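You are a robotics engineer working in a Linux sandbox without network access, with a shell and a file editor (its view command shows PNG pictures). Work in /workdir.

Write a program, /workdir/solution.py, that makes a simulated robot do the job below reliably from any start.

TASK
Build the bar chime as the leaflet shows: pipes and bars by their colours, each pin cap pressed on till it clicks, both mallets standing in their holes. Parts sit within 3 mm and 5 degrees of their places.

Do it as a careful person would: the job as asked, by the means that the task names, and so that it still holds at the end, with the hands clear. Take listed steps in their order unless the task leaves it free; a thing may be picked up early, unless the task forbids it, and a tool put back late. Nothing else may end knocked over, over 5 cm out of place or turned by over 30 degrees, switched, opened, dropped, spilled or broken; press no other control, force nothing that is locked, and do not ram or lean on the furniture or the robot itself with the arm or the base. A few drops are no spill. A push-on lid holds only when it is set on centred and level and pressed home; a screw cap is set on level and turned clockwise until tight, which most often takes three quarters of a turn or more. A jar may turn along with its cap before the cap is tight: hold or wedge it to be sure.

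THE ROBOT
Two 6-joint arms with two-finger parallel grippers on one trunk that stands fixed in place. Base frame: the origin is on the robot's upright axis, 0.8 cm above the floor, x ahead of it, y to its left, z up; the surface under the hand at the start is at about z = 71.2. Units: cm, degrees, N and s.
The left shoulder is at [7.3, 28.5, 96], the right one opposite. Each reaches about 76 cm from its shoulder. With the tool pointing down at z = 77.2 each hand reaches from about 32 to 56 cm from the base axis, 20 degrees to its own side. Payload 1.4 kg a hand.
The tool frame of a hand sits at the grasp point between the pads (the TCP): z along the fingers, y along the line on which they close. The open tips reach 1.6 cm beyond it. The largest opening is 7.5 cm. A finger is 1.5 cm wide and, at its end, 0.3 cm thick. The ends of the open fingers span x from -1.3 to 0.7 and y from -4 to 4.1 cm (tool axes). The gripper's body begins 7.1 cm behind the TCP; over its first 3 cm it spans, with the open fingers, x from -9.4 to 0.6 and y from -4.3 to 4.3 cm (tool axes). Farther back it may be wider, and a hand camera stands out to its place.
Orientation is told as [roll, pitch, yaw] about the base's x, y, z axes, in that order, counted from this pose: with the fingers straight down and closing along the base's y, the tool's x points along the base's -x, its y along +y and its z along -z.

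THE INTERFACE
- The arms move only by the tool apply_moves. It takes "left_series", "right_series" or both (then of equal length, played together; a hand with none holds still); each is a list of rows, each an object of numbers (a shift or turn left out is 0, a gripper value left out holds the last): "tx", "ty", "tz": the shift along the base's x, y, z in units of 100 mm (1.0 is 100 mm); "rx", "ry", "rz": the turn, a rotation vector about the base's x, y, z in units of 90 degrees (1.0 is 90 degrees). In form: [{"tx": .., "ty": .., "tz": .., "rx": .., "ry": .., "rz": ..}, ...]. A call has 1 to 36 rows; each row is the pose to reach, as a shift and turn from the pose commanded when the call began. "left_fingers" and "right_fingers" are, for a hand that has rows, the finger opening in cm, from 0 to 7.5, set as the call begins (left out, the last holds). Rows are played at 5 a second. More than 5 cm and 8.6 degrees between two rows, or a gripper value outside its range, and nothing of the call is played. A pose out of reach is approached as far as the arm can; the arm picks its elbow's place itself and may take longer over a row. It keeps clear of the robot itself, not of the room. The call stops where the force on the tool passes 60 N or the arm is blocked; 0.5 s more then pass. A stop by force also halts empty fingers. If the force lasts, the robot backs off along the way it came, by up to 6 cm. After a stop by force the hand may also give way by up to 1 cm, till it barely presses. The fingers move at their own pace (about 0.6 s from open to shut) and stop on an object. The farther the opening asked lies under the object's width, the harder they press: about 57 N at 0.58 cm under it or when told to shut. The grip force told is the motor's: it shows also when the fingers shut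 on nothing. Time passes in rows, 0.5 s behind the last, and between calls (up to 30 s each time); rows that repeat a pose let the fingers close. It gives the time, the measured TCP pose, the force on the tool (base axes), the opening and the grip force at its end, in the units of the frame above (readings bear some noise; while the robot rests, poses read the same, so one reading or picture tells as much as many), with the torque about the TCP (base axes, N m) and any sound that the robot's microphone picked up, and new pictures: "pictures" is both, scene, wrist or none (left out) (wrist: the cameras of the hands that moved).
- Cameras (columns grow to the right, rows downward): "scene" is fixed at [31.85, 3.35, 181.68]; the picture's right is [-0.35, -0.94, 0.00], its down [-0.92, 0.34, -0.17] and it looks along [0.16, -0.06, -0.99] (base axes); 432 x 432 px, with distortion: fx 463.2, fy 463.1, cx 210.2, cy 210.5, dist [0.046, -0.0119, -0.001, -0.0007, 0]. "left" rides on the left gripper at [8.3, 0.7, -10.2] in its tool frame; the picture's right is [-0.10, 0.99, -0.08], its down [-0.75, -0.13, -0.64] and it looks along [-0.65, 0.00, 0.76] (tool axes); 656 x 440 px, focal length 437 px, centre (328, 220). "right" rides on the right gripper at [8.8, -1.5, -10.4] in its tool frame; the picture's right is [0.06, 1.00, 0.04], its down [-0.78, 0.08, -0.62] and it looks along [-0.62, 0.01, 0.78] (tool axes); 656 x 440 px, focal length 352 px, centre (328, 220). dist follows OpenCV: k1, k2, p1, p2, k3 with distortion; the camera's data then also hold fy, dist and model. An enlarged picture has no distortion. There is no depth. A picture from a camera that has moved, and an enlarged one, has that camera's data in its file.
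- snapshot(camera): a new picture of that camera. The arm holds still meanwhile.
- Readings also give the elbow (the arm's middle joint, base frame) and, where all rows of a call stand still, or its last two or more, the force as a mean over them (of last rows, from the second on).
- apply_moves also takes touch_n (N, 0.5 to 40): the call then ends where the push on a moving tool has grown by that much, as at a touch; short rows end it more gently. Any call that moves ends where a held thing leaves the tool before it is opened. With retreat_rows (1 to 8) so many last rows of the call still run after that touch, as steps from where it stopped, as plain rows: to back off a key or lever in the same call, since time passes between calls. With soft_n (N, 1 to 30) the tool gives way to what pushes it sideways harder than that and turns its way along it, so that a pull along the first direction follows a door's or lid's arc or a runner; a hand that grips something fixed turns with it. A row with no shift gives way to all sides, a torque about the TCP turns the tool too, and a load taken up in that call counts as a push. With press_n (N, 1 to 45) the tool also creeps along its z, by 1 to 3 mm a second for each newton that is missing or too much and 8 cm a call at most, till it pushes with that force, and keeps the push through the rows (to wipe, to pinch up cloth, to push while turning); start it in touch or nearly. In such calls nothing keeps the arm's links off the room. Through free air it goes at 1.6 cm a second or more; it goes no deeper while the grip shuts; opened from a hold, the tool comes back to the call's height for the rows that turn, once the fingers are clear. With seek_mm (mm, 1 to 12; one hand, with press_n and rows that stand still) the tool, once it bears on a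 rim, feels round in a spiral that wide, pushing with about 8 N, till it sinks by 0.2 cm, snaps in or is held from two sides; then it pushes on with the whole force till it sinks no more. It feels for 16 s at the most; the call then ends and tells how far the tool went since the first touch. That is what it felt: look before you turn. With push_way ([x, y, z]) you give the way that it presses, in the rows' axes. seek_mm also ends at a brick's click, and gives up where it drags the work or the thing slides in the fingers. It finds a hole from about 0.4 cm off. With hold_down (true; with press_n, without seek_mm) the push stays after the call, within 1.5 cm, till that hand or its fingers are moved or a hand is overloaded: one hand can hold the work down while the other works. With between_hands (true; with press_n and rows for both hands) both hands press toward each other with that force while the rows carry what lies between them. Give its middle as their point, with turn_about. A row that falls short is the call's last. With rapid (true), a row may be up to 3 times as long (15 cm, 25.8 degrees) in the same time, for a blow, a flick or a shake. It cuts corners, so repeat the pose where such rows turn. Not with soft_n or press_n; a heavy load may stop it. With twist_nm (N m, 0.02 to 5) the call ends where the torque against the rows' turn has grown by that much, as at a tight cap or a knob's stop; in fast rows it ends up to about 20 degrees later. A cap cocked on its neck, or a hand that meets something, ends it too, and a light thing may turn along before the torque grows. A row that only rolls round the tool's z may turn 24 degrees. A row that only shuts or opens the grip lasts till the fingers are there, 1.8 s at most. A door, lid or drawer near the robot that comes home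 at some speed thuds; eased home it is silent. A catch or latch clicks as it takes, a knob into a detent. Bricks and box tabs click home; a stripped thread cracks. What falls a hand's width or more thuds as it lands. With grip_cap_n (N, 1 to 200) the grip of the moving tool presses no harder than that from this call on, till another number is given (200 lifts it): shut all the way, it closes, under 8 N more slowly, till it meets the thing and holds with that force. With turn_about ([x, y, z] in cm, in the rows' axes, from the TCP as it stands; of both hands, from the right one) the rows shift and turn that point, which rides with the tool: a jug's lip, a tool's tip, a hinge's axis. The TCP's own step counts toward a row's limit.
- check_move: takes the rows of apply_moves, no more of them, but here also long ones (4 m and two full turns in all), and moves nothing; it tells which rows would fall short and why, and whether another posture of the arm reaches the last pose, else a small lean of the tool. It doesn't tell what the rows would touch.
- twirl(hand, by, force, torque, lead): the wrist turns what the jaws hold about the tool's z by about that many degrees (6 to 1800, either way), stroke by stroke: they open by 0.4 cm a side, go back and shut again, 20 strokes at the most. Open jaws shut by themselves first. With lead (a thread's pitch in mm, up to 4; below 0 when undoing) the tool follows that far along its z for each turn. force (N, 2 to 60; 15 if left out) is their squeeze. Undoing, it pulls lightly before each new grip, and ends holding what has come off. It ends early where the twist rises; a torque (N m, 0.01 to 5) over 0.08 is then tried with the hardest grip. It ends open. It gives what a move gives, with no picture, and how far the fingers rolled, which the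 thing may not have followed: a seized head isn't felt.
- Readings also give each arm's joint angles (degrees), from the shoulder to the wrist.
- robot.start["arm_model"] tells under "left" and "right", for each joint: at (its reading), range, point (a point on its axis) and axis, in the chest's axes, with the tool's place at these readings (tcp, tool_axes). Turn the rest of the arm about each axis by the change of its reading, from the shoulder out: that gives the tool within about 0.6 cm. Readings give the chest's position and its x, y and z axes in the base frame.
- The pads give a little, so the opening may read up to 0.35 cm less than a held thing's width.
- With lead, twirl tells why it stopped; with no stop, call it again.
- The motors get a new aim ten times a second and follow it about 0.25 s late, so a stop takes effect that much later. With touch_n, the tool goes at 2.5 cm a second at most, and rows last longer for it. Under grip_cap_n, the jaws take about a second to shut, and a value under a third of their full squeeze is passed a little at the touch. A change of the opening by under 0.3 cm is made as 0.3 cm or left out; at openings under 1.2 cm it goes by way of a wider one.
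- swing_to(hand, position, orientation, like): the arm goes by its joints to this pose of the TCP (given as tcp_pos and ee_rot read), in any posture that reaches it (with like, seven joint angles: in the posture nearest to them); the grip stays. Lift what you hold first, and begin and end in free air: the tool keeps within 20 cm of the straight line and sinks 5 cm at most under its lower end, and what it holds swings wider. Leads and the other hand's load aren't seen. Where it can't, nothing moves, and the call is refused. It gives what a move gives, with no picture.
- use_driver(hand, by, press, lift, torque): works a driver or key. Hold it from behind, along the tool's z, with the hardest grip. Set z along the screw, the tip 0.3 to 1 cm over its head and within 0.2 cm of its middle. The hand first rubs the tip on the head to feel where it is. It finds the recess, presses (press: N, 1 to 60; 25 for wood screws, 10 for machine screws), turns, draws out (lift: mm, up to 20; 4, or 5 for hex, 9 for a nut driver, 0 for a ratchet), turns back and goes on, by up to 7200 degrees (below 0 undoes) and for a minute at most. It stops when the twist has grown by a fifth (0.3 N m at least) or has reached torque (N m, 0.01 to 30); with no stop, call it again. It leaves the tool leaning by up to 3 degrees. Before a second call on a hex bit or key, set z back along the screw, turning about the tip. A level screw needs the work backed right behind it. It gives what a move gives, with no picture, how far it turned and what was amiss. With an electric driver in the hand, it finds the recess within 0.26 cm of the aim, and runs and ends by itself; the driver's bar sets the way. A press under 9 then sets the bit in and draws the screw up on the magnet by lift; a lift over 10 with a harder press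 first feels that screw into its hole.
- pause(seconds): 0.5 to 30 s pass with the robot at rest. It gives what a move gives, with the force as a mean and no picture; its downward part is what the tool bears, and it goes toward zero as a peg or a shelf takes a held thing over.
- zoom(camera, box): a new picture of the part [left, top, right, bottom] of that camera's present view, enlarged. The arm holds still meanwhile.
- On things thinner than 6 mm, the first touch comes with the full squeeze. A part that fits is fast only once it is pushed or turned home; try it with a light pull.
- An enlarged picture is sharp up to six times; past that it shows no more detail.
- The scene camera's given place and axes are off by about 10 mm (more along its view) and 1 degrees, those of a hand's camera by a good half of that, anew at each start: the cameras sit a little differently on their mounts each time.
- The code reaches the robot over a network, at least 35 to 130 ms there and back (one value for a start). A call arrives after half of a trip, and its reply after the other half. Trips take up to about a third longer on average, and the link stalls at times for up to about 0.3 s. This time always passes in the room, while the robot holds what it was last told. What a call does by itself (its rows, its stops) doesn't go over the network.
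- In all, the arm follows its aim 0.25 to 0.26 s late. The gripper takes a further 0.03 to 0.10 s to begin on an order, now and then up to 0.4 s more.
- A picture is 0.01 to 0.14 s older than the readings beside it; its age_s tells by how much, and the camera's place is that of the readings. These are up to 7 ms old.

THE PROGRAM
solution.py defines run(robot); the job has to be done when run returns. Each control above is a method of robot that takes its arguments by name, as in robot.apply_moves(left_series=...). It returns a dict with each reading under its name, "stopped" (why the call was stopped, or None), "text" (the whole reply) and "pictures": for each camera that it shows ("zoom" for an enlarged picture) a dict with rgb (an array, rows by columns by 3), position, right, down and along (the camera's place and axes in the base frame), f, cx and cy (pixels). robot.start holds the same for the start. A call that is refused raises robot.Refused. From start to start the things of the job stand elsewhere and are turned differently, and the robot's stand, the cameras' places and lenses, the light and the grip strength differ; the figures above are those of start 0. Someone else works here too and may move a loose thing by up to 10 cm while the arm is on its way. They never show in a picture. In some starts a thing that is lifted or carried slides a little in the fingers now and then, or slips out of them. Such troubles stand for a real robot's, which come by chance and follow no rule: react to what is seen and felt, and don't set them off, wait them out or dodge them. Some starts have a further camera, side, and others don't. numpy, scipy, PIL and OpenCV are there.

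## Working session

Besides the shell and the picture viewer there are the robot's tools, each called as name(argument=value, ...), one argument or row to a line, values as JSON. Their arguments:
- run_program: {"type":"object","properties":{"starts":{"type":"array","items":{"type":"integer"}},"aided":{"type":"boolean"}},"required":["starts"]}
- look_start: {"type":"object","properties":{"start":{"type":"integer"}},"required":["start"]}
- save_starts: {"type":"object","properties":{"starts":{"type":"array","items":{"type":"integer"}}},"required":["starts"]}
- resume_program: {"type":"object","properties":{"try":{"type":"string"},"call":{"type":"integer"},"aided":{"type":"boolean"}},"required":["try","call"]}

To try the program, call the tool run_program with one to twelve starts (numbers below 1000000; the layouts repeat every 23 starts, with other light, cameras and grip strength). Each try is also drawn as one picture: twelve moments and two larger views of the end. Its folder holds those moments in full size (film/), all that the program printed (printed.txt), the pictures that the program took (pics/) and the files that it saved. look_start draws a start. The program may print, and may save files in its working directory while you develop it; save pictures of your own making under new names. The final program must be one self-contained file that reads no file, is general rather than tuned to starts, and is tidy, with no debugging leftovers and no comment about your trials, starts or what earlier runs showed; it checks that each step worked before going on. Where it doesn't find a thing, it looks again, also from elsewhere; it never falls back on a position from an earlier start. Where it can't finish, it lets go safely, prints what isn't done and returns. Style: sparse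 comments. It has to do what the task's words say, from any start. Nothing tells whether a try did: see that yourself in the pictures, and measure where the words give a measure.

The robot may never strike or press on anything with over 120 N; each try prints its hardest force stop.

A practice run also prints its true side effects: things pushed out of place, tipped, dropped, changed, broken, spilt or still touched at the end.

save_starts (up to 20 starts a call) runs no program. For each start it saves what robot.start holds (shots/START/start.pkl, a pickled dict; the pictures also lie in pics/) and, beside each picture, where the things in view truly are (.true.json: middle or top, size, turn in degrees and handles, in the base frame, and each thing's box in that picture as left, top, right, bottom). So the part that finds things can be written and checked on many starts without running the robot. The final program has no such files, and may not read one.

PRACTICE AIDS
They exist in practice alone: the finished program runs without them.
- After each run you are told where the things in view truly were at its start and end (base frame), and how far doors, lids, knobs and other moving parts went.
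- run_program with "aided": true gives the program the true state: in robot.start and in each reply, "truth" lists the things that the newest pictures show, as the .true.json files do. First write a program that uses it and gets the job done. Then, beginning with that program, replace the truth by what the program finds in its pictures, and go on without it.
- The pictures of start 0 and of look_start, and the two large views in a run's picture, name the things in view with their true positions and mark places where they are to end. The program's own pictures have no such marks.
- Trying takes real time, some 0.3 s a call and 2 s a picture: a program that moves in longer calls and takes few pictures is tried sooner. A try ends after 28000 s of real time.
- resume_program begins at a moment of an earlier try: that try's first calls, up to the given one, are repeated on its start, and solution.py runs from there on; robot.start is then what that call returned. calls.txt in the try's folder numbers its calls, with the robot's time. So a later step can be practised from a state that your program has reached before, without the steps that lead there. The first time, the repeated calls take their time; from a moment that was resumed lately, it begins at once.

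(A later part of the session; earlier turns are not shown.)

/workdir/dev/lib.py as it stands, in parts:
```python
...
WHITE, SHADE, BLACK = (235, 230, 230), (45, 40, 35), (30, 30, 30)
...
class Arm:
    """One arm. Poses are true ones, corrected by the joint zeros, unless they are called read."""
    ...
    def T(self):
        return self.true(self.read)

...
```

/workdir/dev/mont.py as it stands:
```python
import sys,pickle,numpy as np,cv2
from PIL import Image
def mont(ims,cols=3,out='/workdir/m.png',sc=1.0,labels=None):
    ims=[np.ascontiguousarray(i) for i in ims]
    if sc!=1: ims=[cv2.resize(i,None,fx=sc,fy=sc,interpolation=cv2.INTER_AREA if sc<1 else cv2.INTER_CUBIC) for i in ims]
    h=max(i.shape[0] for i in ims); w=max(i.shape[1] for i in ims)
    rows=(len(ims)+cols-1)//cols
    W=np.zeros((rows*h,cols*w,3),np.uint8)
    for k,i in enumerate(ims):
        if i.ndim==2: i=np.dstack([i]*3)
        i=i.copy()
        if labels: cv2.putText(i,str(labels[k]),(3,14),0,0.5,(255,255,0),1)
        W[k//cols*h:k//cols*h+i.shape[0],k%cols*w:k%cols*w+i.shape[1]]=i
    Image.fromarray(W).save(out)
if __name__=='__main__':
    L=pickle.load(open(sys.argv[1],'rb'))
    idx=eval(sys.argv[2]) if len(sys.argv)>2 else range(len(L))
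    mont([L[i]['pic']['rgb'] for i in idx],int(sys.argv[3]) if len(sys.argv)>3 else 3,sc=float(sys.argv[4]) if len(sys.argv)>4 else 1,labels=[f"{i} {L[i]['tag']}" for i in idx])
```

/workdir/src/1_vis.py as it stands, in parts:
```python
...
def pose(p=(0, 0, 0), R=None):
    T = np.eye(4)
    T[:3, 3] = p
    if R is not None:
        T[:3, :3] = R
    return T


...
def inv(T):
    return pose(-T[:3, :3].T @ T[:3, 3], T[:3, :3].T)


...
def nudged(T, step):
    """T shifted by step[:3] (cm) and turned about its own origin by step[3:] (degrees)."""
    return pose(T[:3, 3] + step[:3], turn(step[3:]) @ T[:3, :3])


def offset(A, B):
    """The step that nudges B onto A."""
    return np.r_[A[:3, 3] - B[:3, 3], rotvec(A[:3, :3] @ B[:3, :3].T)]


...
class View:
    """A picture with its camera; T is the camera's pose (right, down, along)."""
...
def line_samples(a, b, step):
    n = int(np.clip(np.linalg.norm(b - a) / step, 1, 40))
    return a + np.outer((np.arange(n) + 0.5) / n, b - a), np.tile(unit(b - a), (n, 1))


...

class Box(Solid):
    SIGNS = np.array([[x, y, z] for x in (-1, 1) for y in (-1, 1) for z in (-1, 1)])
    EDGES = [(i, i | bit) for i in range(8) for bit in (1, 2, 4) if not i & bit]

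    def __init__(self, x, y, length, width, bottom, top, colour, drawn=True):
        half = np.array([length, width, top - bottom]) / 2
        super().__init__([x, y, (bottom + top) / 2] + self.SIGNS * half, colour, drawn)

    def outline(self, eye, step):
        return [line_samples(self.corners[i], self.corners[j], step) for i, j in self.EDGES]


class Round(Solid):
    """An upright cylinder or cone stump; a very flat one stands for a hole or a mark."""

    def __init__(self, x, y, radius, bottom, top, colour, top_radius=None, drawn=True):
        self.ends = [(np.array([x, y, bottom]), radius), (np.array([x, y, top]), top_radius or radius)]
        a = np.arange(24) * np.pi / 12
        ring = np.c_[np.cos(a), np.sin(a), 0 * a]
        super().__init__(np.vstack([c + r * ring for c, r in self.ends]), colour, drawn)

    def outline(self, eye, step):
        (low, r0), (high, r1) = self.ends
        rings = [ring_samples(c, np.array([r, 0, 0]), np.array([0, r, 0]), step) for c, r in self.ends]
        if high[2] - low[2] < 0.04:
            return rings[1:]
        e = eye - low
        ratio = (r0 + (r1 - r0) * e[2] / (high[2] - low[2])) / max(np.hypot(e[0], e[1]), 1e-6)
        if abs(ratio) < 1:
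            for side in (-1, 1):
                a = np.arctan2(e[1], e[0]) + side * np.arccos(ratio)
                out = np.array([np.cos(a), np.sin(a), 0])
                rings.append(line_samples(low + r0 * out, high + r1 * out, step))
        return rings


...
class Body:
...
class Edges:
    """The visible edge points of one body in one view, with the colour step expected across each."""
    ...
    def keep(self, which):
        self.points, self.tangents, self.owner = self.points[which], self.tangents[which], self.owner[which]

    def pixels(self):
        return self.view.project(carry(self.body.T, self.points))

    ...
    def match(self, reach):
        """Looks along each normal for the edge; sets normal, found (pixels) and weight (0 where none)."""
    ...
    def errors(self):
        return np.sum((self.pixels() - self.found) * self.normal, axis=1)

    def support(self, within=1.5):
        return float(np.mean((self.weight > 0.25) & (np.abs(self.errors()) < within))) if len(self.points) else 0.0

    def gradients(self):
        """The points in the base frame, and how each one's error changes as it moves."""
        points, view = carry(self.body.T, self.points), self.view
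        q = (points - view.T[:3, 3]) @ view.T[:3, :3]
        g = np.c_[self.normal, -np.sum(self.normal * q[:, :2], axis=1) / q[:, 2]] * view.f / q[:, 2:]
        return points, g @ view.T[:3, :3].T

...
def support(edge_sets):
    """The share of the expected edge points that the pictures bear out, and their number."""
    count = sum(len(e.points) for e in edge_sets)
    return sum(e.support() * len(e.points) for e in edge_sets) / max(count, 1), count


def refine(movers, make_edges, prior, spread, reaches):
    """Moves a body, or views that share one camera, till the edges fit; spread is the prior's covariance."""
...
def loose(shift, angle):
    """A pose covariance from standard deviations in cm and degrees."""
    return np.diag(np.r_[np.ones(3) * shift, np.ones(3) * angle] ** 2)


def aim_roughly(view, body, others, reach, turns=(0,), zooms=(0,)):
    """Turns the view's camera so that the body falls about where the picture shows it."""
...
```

View /workdir/m.png

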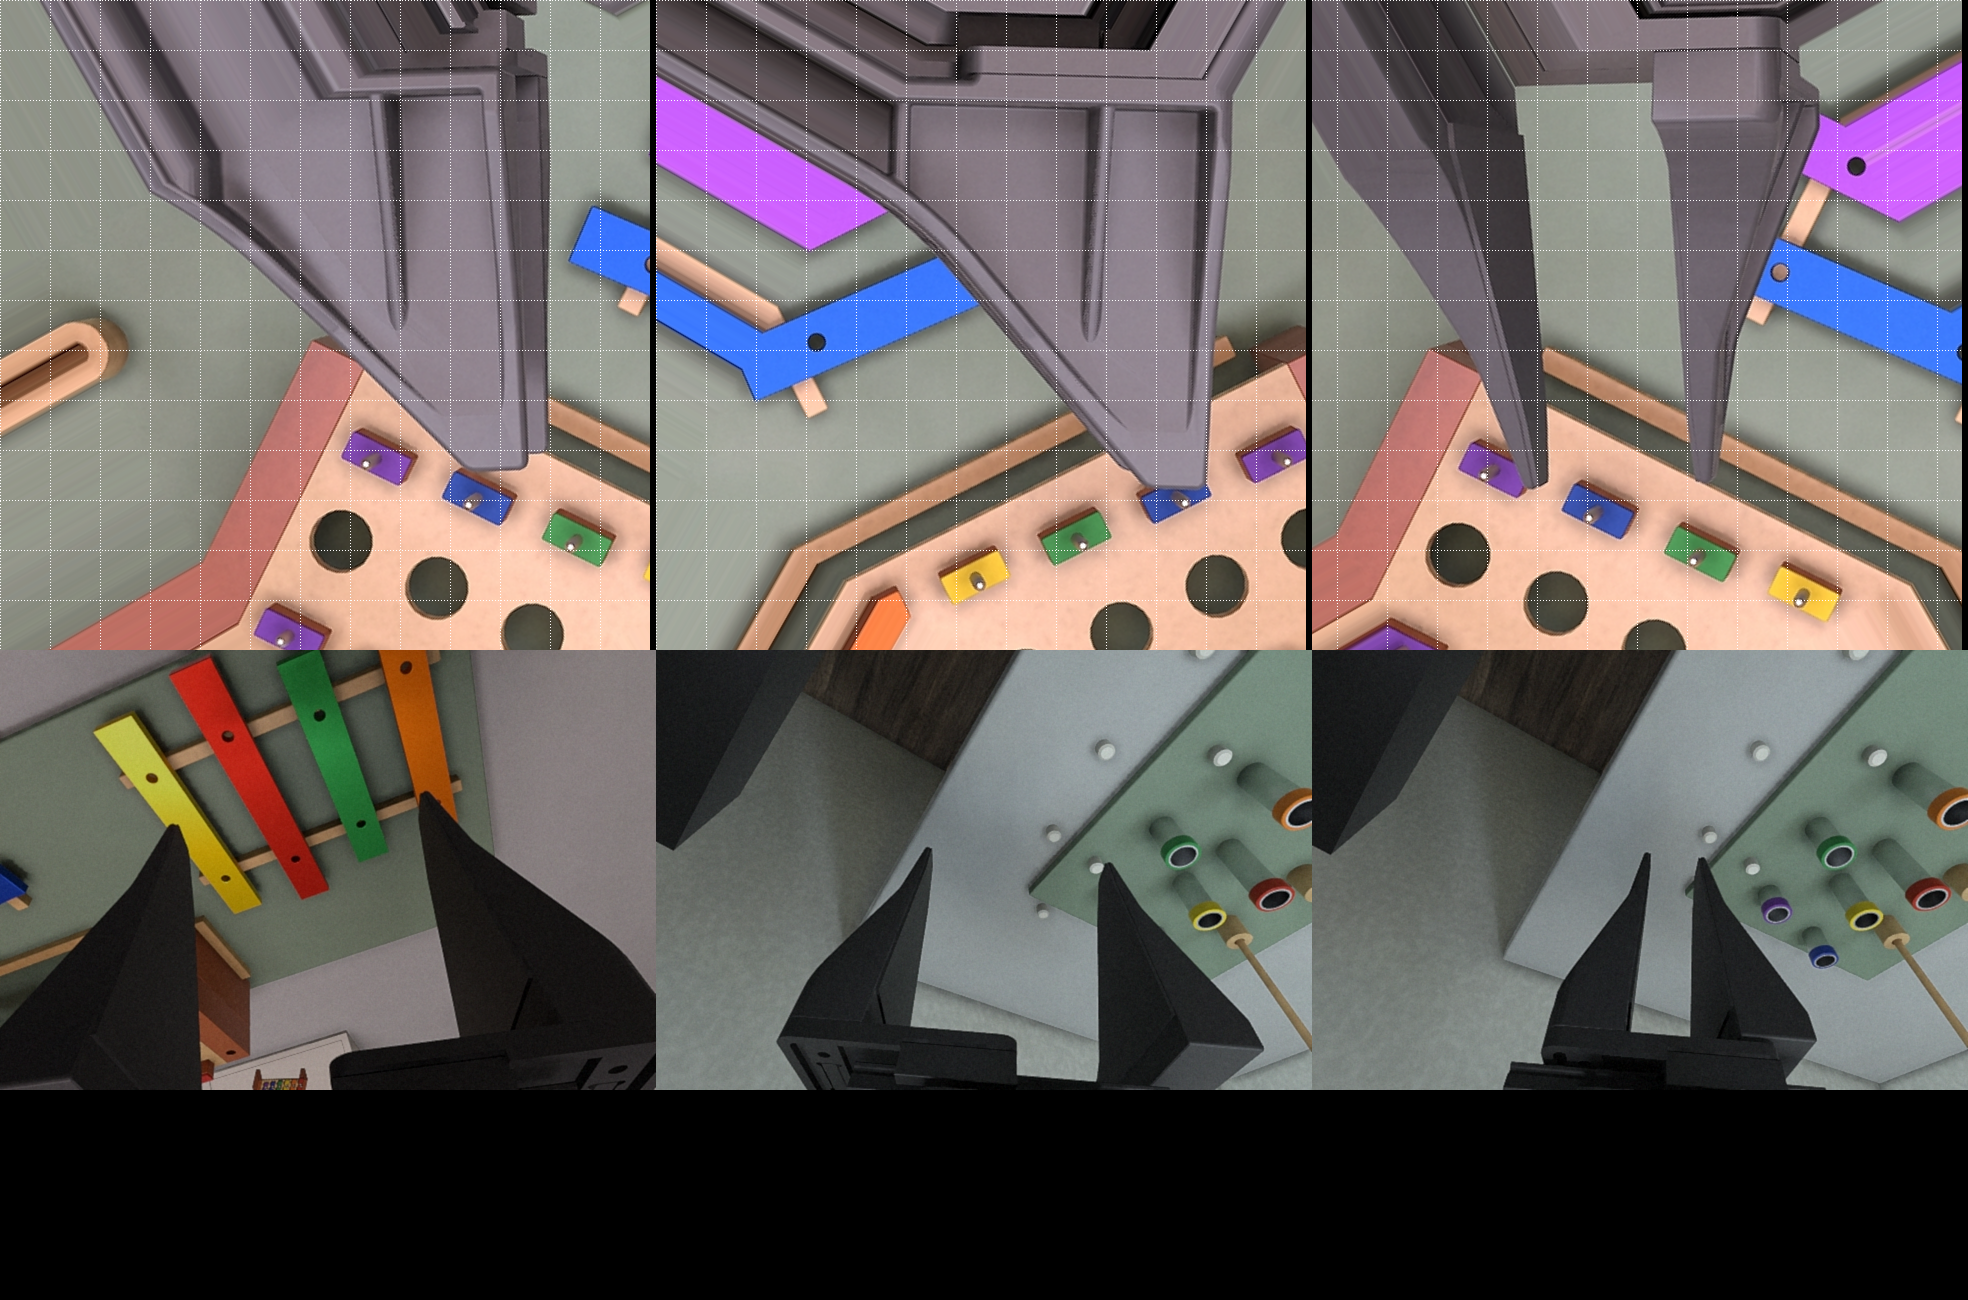

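```bash
cd /workdir; python3 - <<'E'
s=open('src/1_vis.py').read()
a=s.index('class Box(Solid):'); b=s.index('class Round(Solid):')
s=s[:a]+'''class Block(Solid):
    """A six-sided shape, its corners ordered by x, then y, then z."""

    def outline(self, eye, step):
        return [line_samples(self.corners[i], self.corners[i | bit], step)
                for i in range(8) for bit in (1, 2, 4) if not i & bit]


class Box(Block):
    def __init__(self, x, y, length, width, bottom, top, colour, drawn=True):
        super().__init__([(x + i * length / 2, y + j * width / 2, z)
                          for i in (-1, 1) for j in (-1, 1) for z in (bottom, top)], colour, drawn)


'''+s[b:]
open('src/1_vis.py','w').write(s)
E
cat src/*.py > dev/lib.py; cd dev; cat > bun.py <<'E'
from lib import *
import pickle,time
from mont import mont
np.set_printoptions(precision=2,suppress=True,linewidth=190)
def draw(v,Es,sc=1):
    im=np.clip(v.rgb,0,255).astype(np.uint8)
    im=cv2.resize(im,None,fx=sc,fy=sc,interpolation=cv2.INTER_CUBIC)
    for E in Es:
        ok=(E.weight>.25)&(np.abs(E.errors())<1.5) if hasattr(E,'weight') else np.ones(len(E.points),bool)
        for p,o in zip(E.pixels(),ok):
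            cv2.circle(im,tuple(int(x) for x in np.round(((p+.5)*sc-.5)*16)),10,(0,255,255) if o else (255,0,255),-1,cv2.LINE_AA,4)
    return im
ED=[(i,i|b) for i in range(8) for b in(1,2,4) if not i&b]
def toloc(s,p):
    if isinstance(s,Round):
        (lo,r0),(hi,r1)=s.ends; f=(p[:,2]-lo[2])/(hi[2]-lo[2]); r=r0+(r1-r0)*f
        return np.c_[(p[:,:2]-lo[:2])/r[:,None],f]
    if isinstance(s,Ball): return (p-s.middle)/s.radius
    W=np.zeros((len(p),8))
    if not len(p): return W
    for i,j in ED:
        a,b=s.corners[i],s.corners[j]; t=(p-a)@(b-a)/((b-a)@(b-a)); on=np.linalg.norm(a+t[:,None]*(b-a)-p,axis=1)<1e-7
        W[on]=0; W[on,i]=1-t[on]; W[on,j]=t[on]
    return W
def fromloc(s,c):
    if isinstance(s,Round):
        (lo,r0),(hi,r1)=s.ends; f=c[:,2]; r=r0+(r1-r0)*f
        return np.c_[lo[:2]+c[:,:2]*r[:,None],lo[2]+f*(hi[2]-lo[2])]
    if isinstance(s,Ball): return s.middle+c*s.radius
    return c@s.corners
def bundle(P,free,obs,reaches,spacing=4):
    """obs: list of groups dict(mover='view'|'body', T, prior, spread, items=[(view, build(P)->solids, others)], bodyT)"""
    P=dict(P); n=len(free)
    for r in reaches:
        Hs=np.eye(n)*3; gs=np.zeros(n); keep=[]; cache={}
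        for G in obs:
            H=np.zeros((n+6,n+6)); g=np.zeros(n+6); G['E']=[]
            F=np.linalg.inv(G['spread']); H[n:,n:]=F; g[n:]=F@offset(G['T'],G['prior'])
            for v,(build,arg),o in G['items']:
                if (build,arg) not in cache: cache[build,arg]=[build(P,arg)]+[build({**P,k:P[k]+1e-3},arg) for k in free]
                S=cache[build,arg]
                if G['mover']=='view': v.T=G['T']; B=Body(S[0],G['bodyT'])
                else: B=Body(S[0],G['T'])
                E=Edges(v,B,o,spacing=spacing); E.match(r); e=E.errors(); p0=E.points.copy(); G['E'].append(E)
                J=np.zeros((len(e),n+6))
                idx=[np.flatnonzero(E.owner==id(s)) for s in B.solids]; loc=[toloc(s,p0[i]) if len(i) else None for s,i in zip(B.solids,idx)]
                for k,S2 in enumerate(S[1:]):
                    p=p0.copy()
                    for s,i,c in zip(S2,idx,loc):
                        if len(i): p[i]=fromloc(s,c)
                    E.points=p; J[:,k]=(E.errors()-e)/1e-3
                E.points=p0; X,sl=E.gradients()
                J[:,n:]=(-1 if G['mover']=='view' else 1)*np.c_[sl,np.radians(np.cross(X-G['T'][:3,3],sl))]
                w=E.weight/(1+(e/(0.4+r/4))**2)/(0.5+r/4)**2
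                H+=J.T@(J*w[:,None]); g+=J.T@(w*e)
            Ci=np.linalg.inv(H[n:,n:]); Hs+=H[:n,:n]-H[:n,n:]@Ci@H[n:,:n]; gs+=g[:n]-H[:n,n:]@Ci@g[n:]; keep.append((Ci,H[n:,:n],g[n:]))
        d=-np.linalg.solve(Hs,gs) if n else np.zeros(0)
        for k,x in zip(free,d): P[k]+=x
        for G,(Ci,Hc,gc) in zip(obs,keep): G['T']=nudged(G['T'],-Ci@(gc+Hc@d))
    sd=np.sqrt(np.diag(np.linalg.inv(Hs)))
    print(' '.join(f'{k}={P[k]:.3f}({s:.3f})' for k,s in zip(free,sd)))
    return P
E
cat > t9.py <<'E'
from bun import *
P=dict(z0=1.6,z1=-1.7,xa0=.65,xa1=.65,xa2=.65,xb0=-.7,xb1=-3.7,xb2=-7,yi0=0,yi1=.1,yi2=.22,yo0=.3,yo1=1.1,yo2=2.9,k=1.0,sk=0.0)
def fing(p,w):
    S=[]; z=[p['z0'],p['z1'],-5.0]
    for s in(1,-1):
        for a in(0,1):
            S.append(Block([(p[f'{x}{k}'],s*(p['k']*w/2+(p[f'yi{k}']+(p['sk']*(p[f'xa{k}']-p[f'{x}{k}'])) if y=='yi' else p[f'yo{k}'] if x=='xa' else p[f'yi{k}']+.3)),z[k]) for x in('xa','xb') for y in('yi','yo') for k in(a,a+1)],BLACK))
        S.append(Box(-4,s*(w/2+1.8),10,3.6,-8,-4.8,BLACK,False))
    return S
obs=[]
for i in range(12):
    L=pickle.load(open(f'../runs/007_start{i}/log.pkl','rb'))
    class R: start=pickle.load(open(f'../shots/{i}/start.pkl','rb'))
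    for h in('left','right'):
        a=Arm(R,h); es=[e for e in L if e['cam']==h and e['tag'] in('cal',)]
        V=[View(e['pic']) for e in es]; B=[Body(fing(P,e['width']),pose()) for e in es]
        V[0].T=a.mount; aim_roughly(V[0],B[0],[],36,zooms=(-.04,0,.04))
        for v in V: v.T=V[0].T
        refine(V,lambda:[Edges(v,b,[]) for v,b in zip(V,B)],a.mount,loose(.3,.3),(10,6))
        obs.append(dict(mover='view',T=V[0].T,prior=a.mount,spread=loose(.3,.3),bodyT=pose(),items=[(v,(fing,round(e['width'],2)),[]) for v,e in zip(V,es)]))
P=bundle(P,list(P),obs,(8,8,5,5,3,3,2,2),6)
D=np.array([offset(G['T'],G['prior']) for G in obs]); print(D.mean(0),D.std(0)); print([round(support(G['E'])[0],2) for G in obs])
mont([draw(G['items'][k][0],[G['E'][k]]) for G,k in zip(obs[::7],(0,1,2))])
E
time python3 t9.py
```

```text
z0=0.187(0.058) z1=-2.298(0.032) xa0=1.504(0.091) xa1=1.538(0.090) xa2=1.528(0.089) xb0=0.360(0.101) xb1=-1.887(0.122) xb2=-4.120(0.145) yi0=-0.008(0.002) yi1=0.059(0.003) yi2=0.153(0.006) yo0=0.248(0.004) yo1=0.682(0.008) yo2=1.830(0.021) k=0.891(0.010) sk=0.016(0.001)
[-0.   -0.1   0.09  0.09  0.09 -0.13] [0.33 0.34 0.55 0.35 0.27 0.35]
[0.94, 0.93, 0.95, 0.95, 0.96, 0.94, 0.91, 0.9, 0.96, 0.92, 0.95, 0.89, 0.89, 0.9, 0.96, 0.93, 0.95, 0.96, 0.91, 0.95, 0.92, 0.93, 0.93, 0.92]
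real	0m5.877s
user	0m5.691s
sys	0m0.332s
```

View /workdir/m.png

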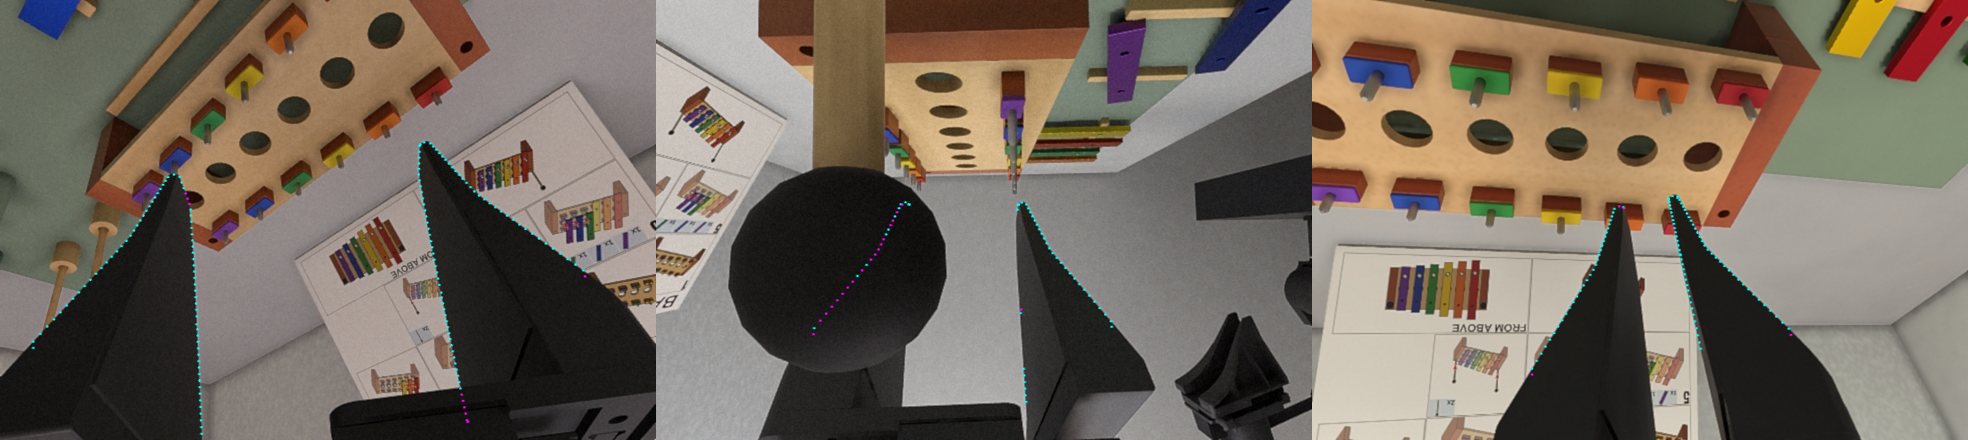

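```bash
cd /workdir && ls -la . src dev runs && cat build.sh
```

```text
.:
total 3236
drwxr-xr-x  8 agent agent    4096 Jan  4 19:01 .
drwxr-xr-x 22 root  root     4096 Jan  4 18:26 ..
-rwxr-xr-x  1 agent agent      55 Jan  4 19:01 build.sh
drwxr-xr-x  2 agent agent    4096 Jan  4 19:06 dev
-rw-r--r--  1 agent agent 1185941 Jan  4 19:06 m.png
-rw-r--r--  1 agent agent 2055634 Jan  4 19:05 m2.png
drwxr-xr-x  2 agent agent    4096 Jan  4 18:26 pics
drwxr-xr-x 19 agent agent    4096 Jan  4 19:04 runs
drwxr-xr-x 14 agent agent    4096 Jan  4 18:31 shots
-rw-r--r--  1 agent agent   28152 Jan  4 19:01 solution.py
drwxr-xr-x  2 agent agent    4096 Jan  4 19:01 src
drwxr-xr-x  3 agent agent    4096 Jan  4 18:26 start0

dev:
total 160
drwxr-xr-x 2 agent agent  4096 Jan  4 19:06 .
drwxr-xr-x 8 agent agent  4096 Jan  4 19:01 ..
-rw-r--r-- 1 agent agent 22167 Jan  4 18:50 D5.pkl
-rw-r--r-- 1 agent agent   711 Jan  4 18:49 P.pkl
-rw-r--r-- 1 agent agent  1091 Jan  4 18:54 arm0.py
-rw-r--r-- 1 agent agent  1713 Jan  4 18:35 base0.py
-rw-r--r-- 1 agent agent  3362 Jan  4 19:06 bun.py
-rw-r--r-- 1 agent agent  2123 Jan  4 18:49 bundle.py
-rw-r--r-- 1 agent agent  2300 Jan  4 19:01 collect.py
-rw-r--r-- 1 agent agent  4395 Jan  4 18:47 fitframe.py
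-rw-r--r-- 1 agent agent  1764 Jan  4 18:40 geo0.py
-rw-r--r-- 1 agent agent 25330 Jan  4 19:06 lib.py
-rw-r--r-- 1 agent agent   523 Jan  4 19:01 log.py
-rw-r--r-- 1 agent agent  1012 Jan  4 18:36 mont.py
-rw-r--r-- 1 agent agent  7898 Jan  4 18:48 poses5.pkl
-rw-r--r-- 1 agent agent   816 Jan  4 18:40 t2.py
-rw-r--r-- 1 agent agent   689 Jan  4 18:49 t3.py
-rw-r--r-- 1 agent agent   651 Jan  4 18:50 t4.py
-rw-r--r-- 1 agent agent  1394 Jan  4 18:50 t5.py
-rw-r--r-- 1 agent agent   438 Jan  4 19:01 t6.py
-rw-r--r-- 1 agent agent   390 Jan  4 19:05 t7.py
-rw-r--r-- 1 agent agent   629 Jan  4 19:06 t8.py
-rw-r--r-- 1 agent agent  1509 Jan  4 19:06 t9.py
-rw-r--r-- 1 agent agent  1466 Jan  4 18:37 t_kin.py
-rw-r--r-- 1 agent agent 11777 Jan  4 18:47 vis.py

runs:
total 76
drwxr-xr-x 19 agent agent 4096 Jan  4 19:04 .
drwxr-xr-x  8 agent agent 4096 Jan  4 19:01 ..
drwxr-xr-x  3 agent agent 4096 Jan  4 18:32 002_start1
drwxr-xr-x  4 agent agent 4096 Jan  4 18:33 003_start0
drwxr-xr-x  4 agent agent 4096 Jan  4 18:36 004_start0
drwxr-xr-x  4 agent agent 4096 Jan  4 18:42 005_start0
drwxr-xr-x  4 agent agent 4096 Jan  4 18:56 006_start0
drwxr-xr-x  4 agent agent 4096 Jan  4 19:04 007_start0
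drwxr-xr-x  4 agent agent 4096 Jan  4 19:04 007_start1
drwxr-xr-x  4 agent agent 4096 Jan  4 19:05 007_start10
drwxr-xr-x  4 agent agent 4096 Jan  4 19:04 007_start11
drwxr-xr-x  4 agent agent 4096 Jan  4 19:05 007_start2
drwxr-xr-x  4 agent agent 4096 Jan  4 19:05 007_start3
drwxr-xr-x  4 agent agent 4096 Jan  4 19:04 007_start4
drwxr-xr-x  4 agent agent 4096 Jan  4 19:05 007_start5
drwxr-xr-x  4 agent agent 4096 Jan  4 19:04 007_start6
drwxr-xr-x  4 agent agent 4096 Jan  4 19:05 007_start7
drwxr-xr-x  4 agent agent 4096 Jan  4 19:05 007_start8
drwxr-xr-x  4 agent agent 4096 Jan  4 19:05 007_start9

src:
total 36
drwxr-xr-x 2 agent agent  4096 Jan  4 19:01 .
drwxr-xr-x 8 agent agent  4096 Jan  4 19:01 ..
-rw-r--r-- 1 agent agent 16071 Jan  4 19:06 1_vis.py
-rw-r--r-- 1 agent agent  2902 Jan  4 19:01 2_kit.py
-rw-r--r-- 1 agent agent  6357 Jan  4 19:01 3_arm.py
#!/bin/sh
cd /workdir; cat src/*.py "$@" > solution.py
```

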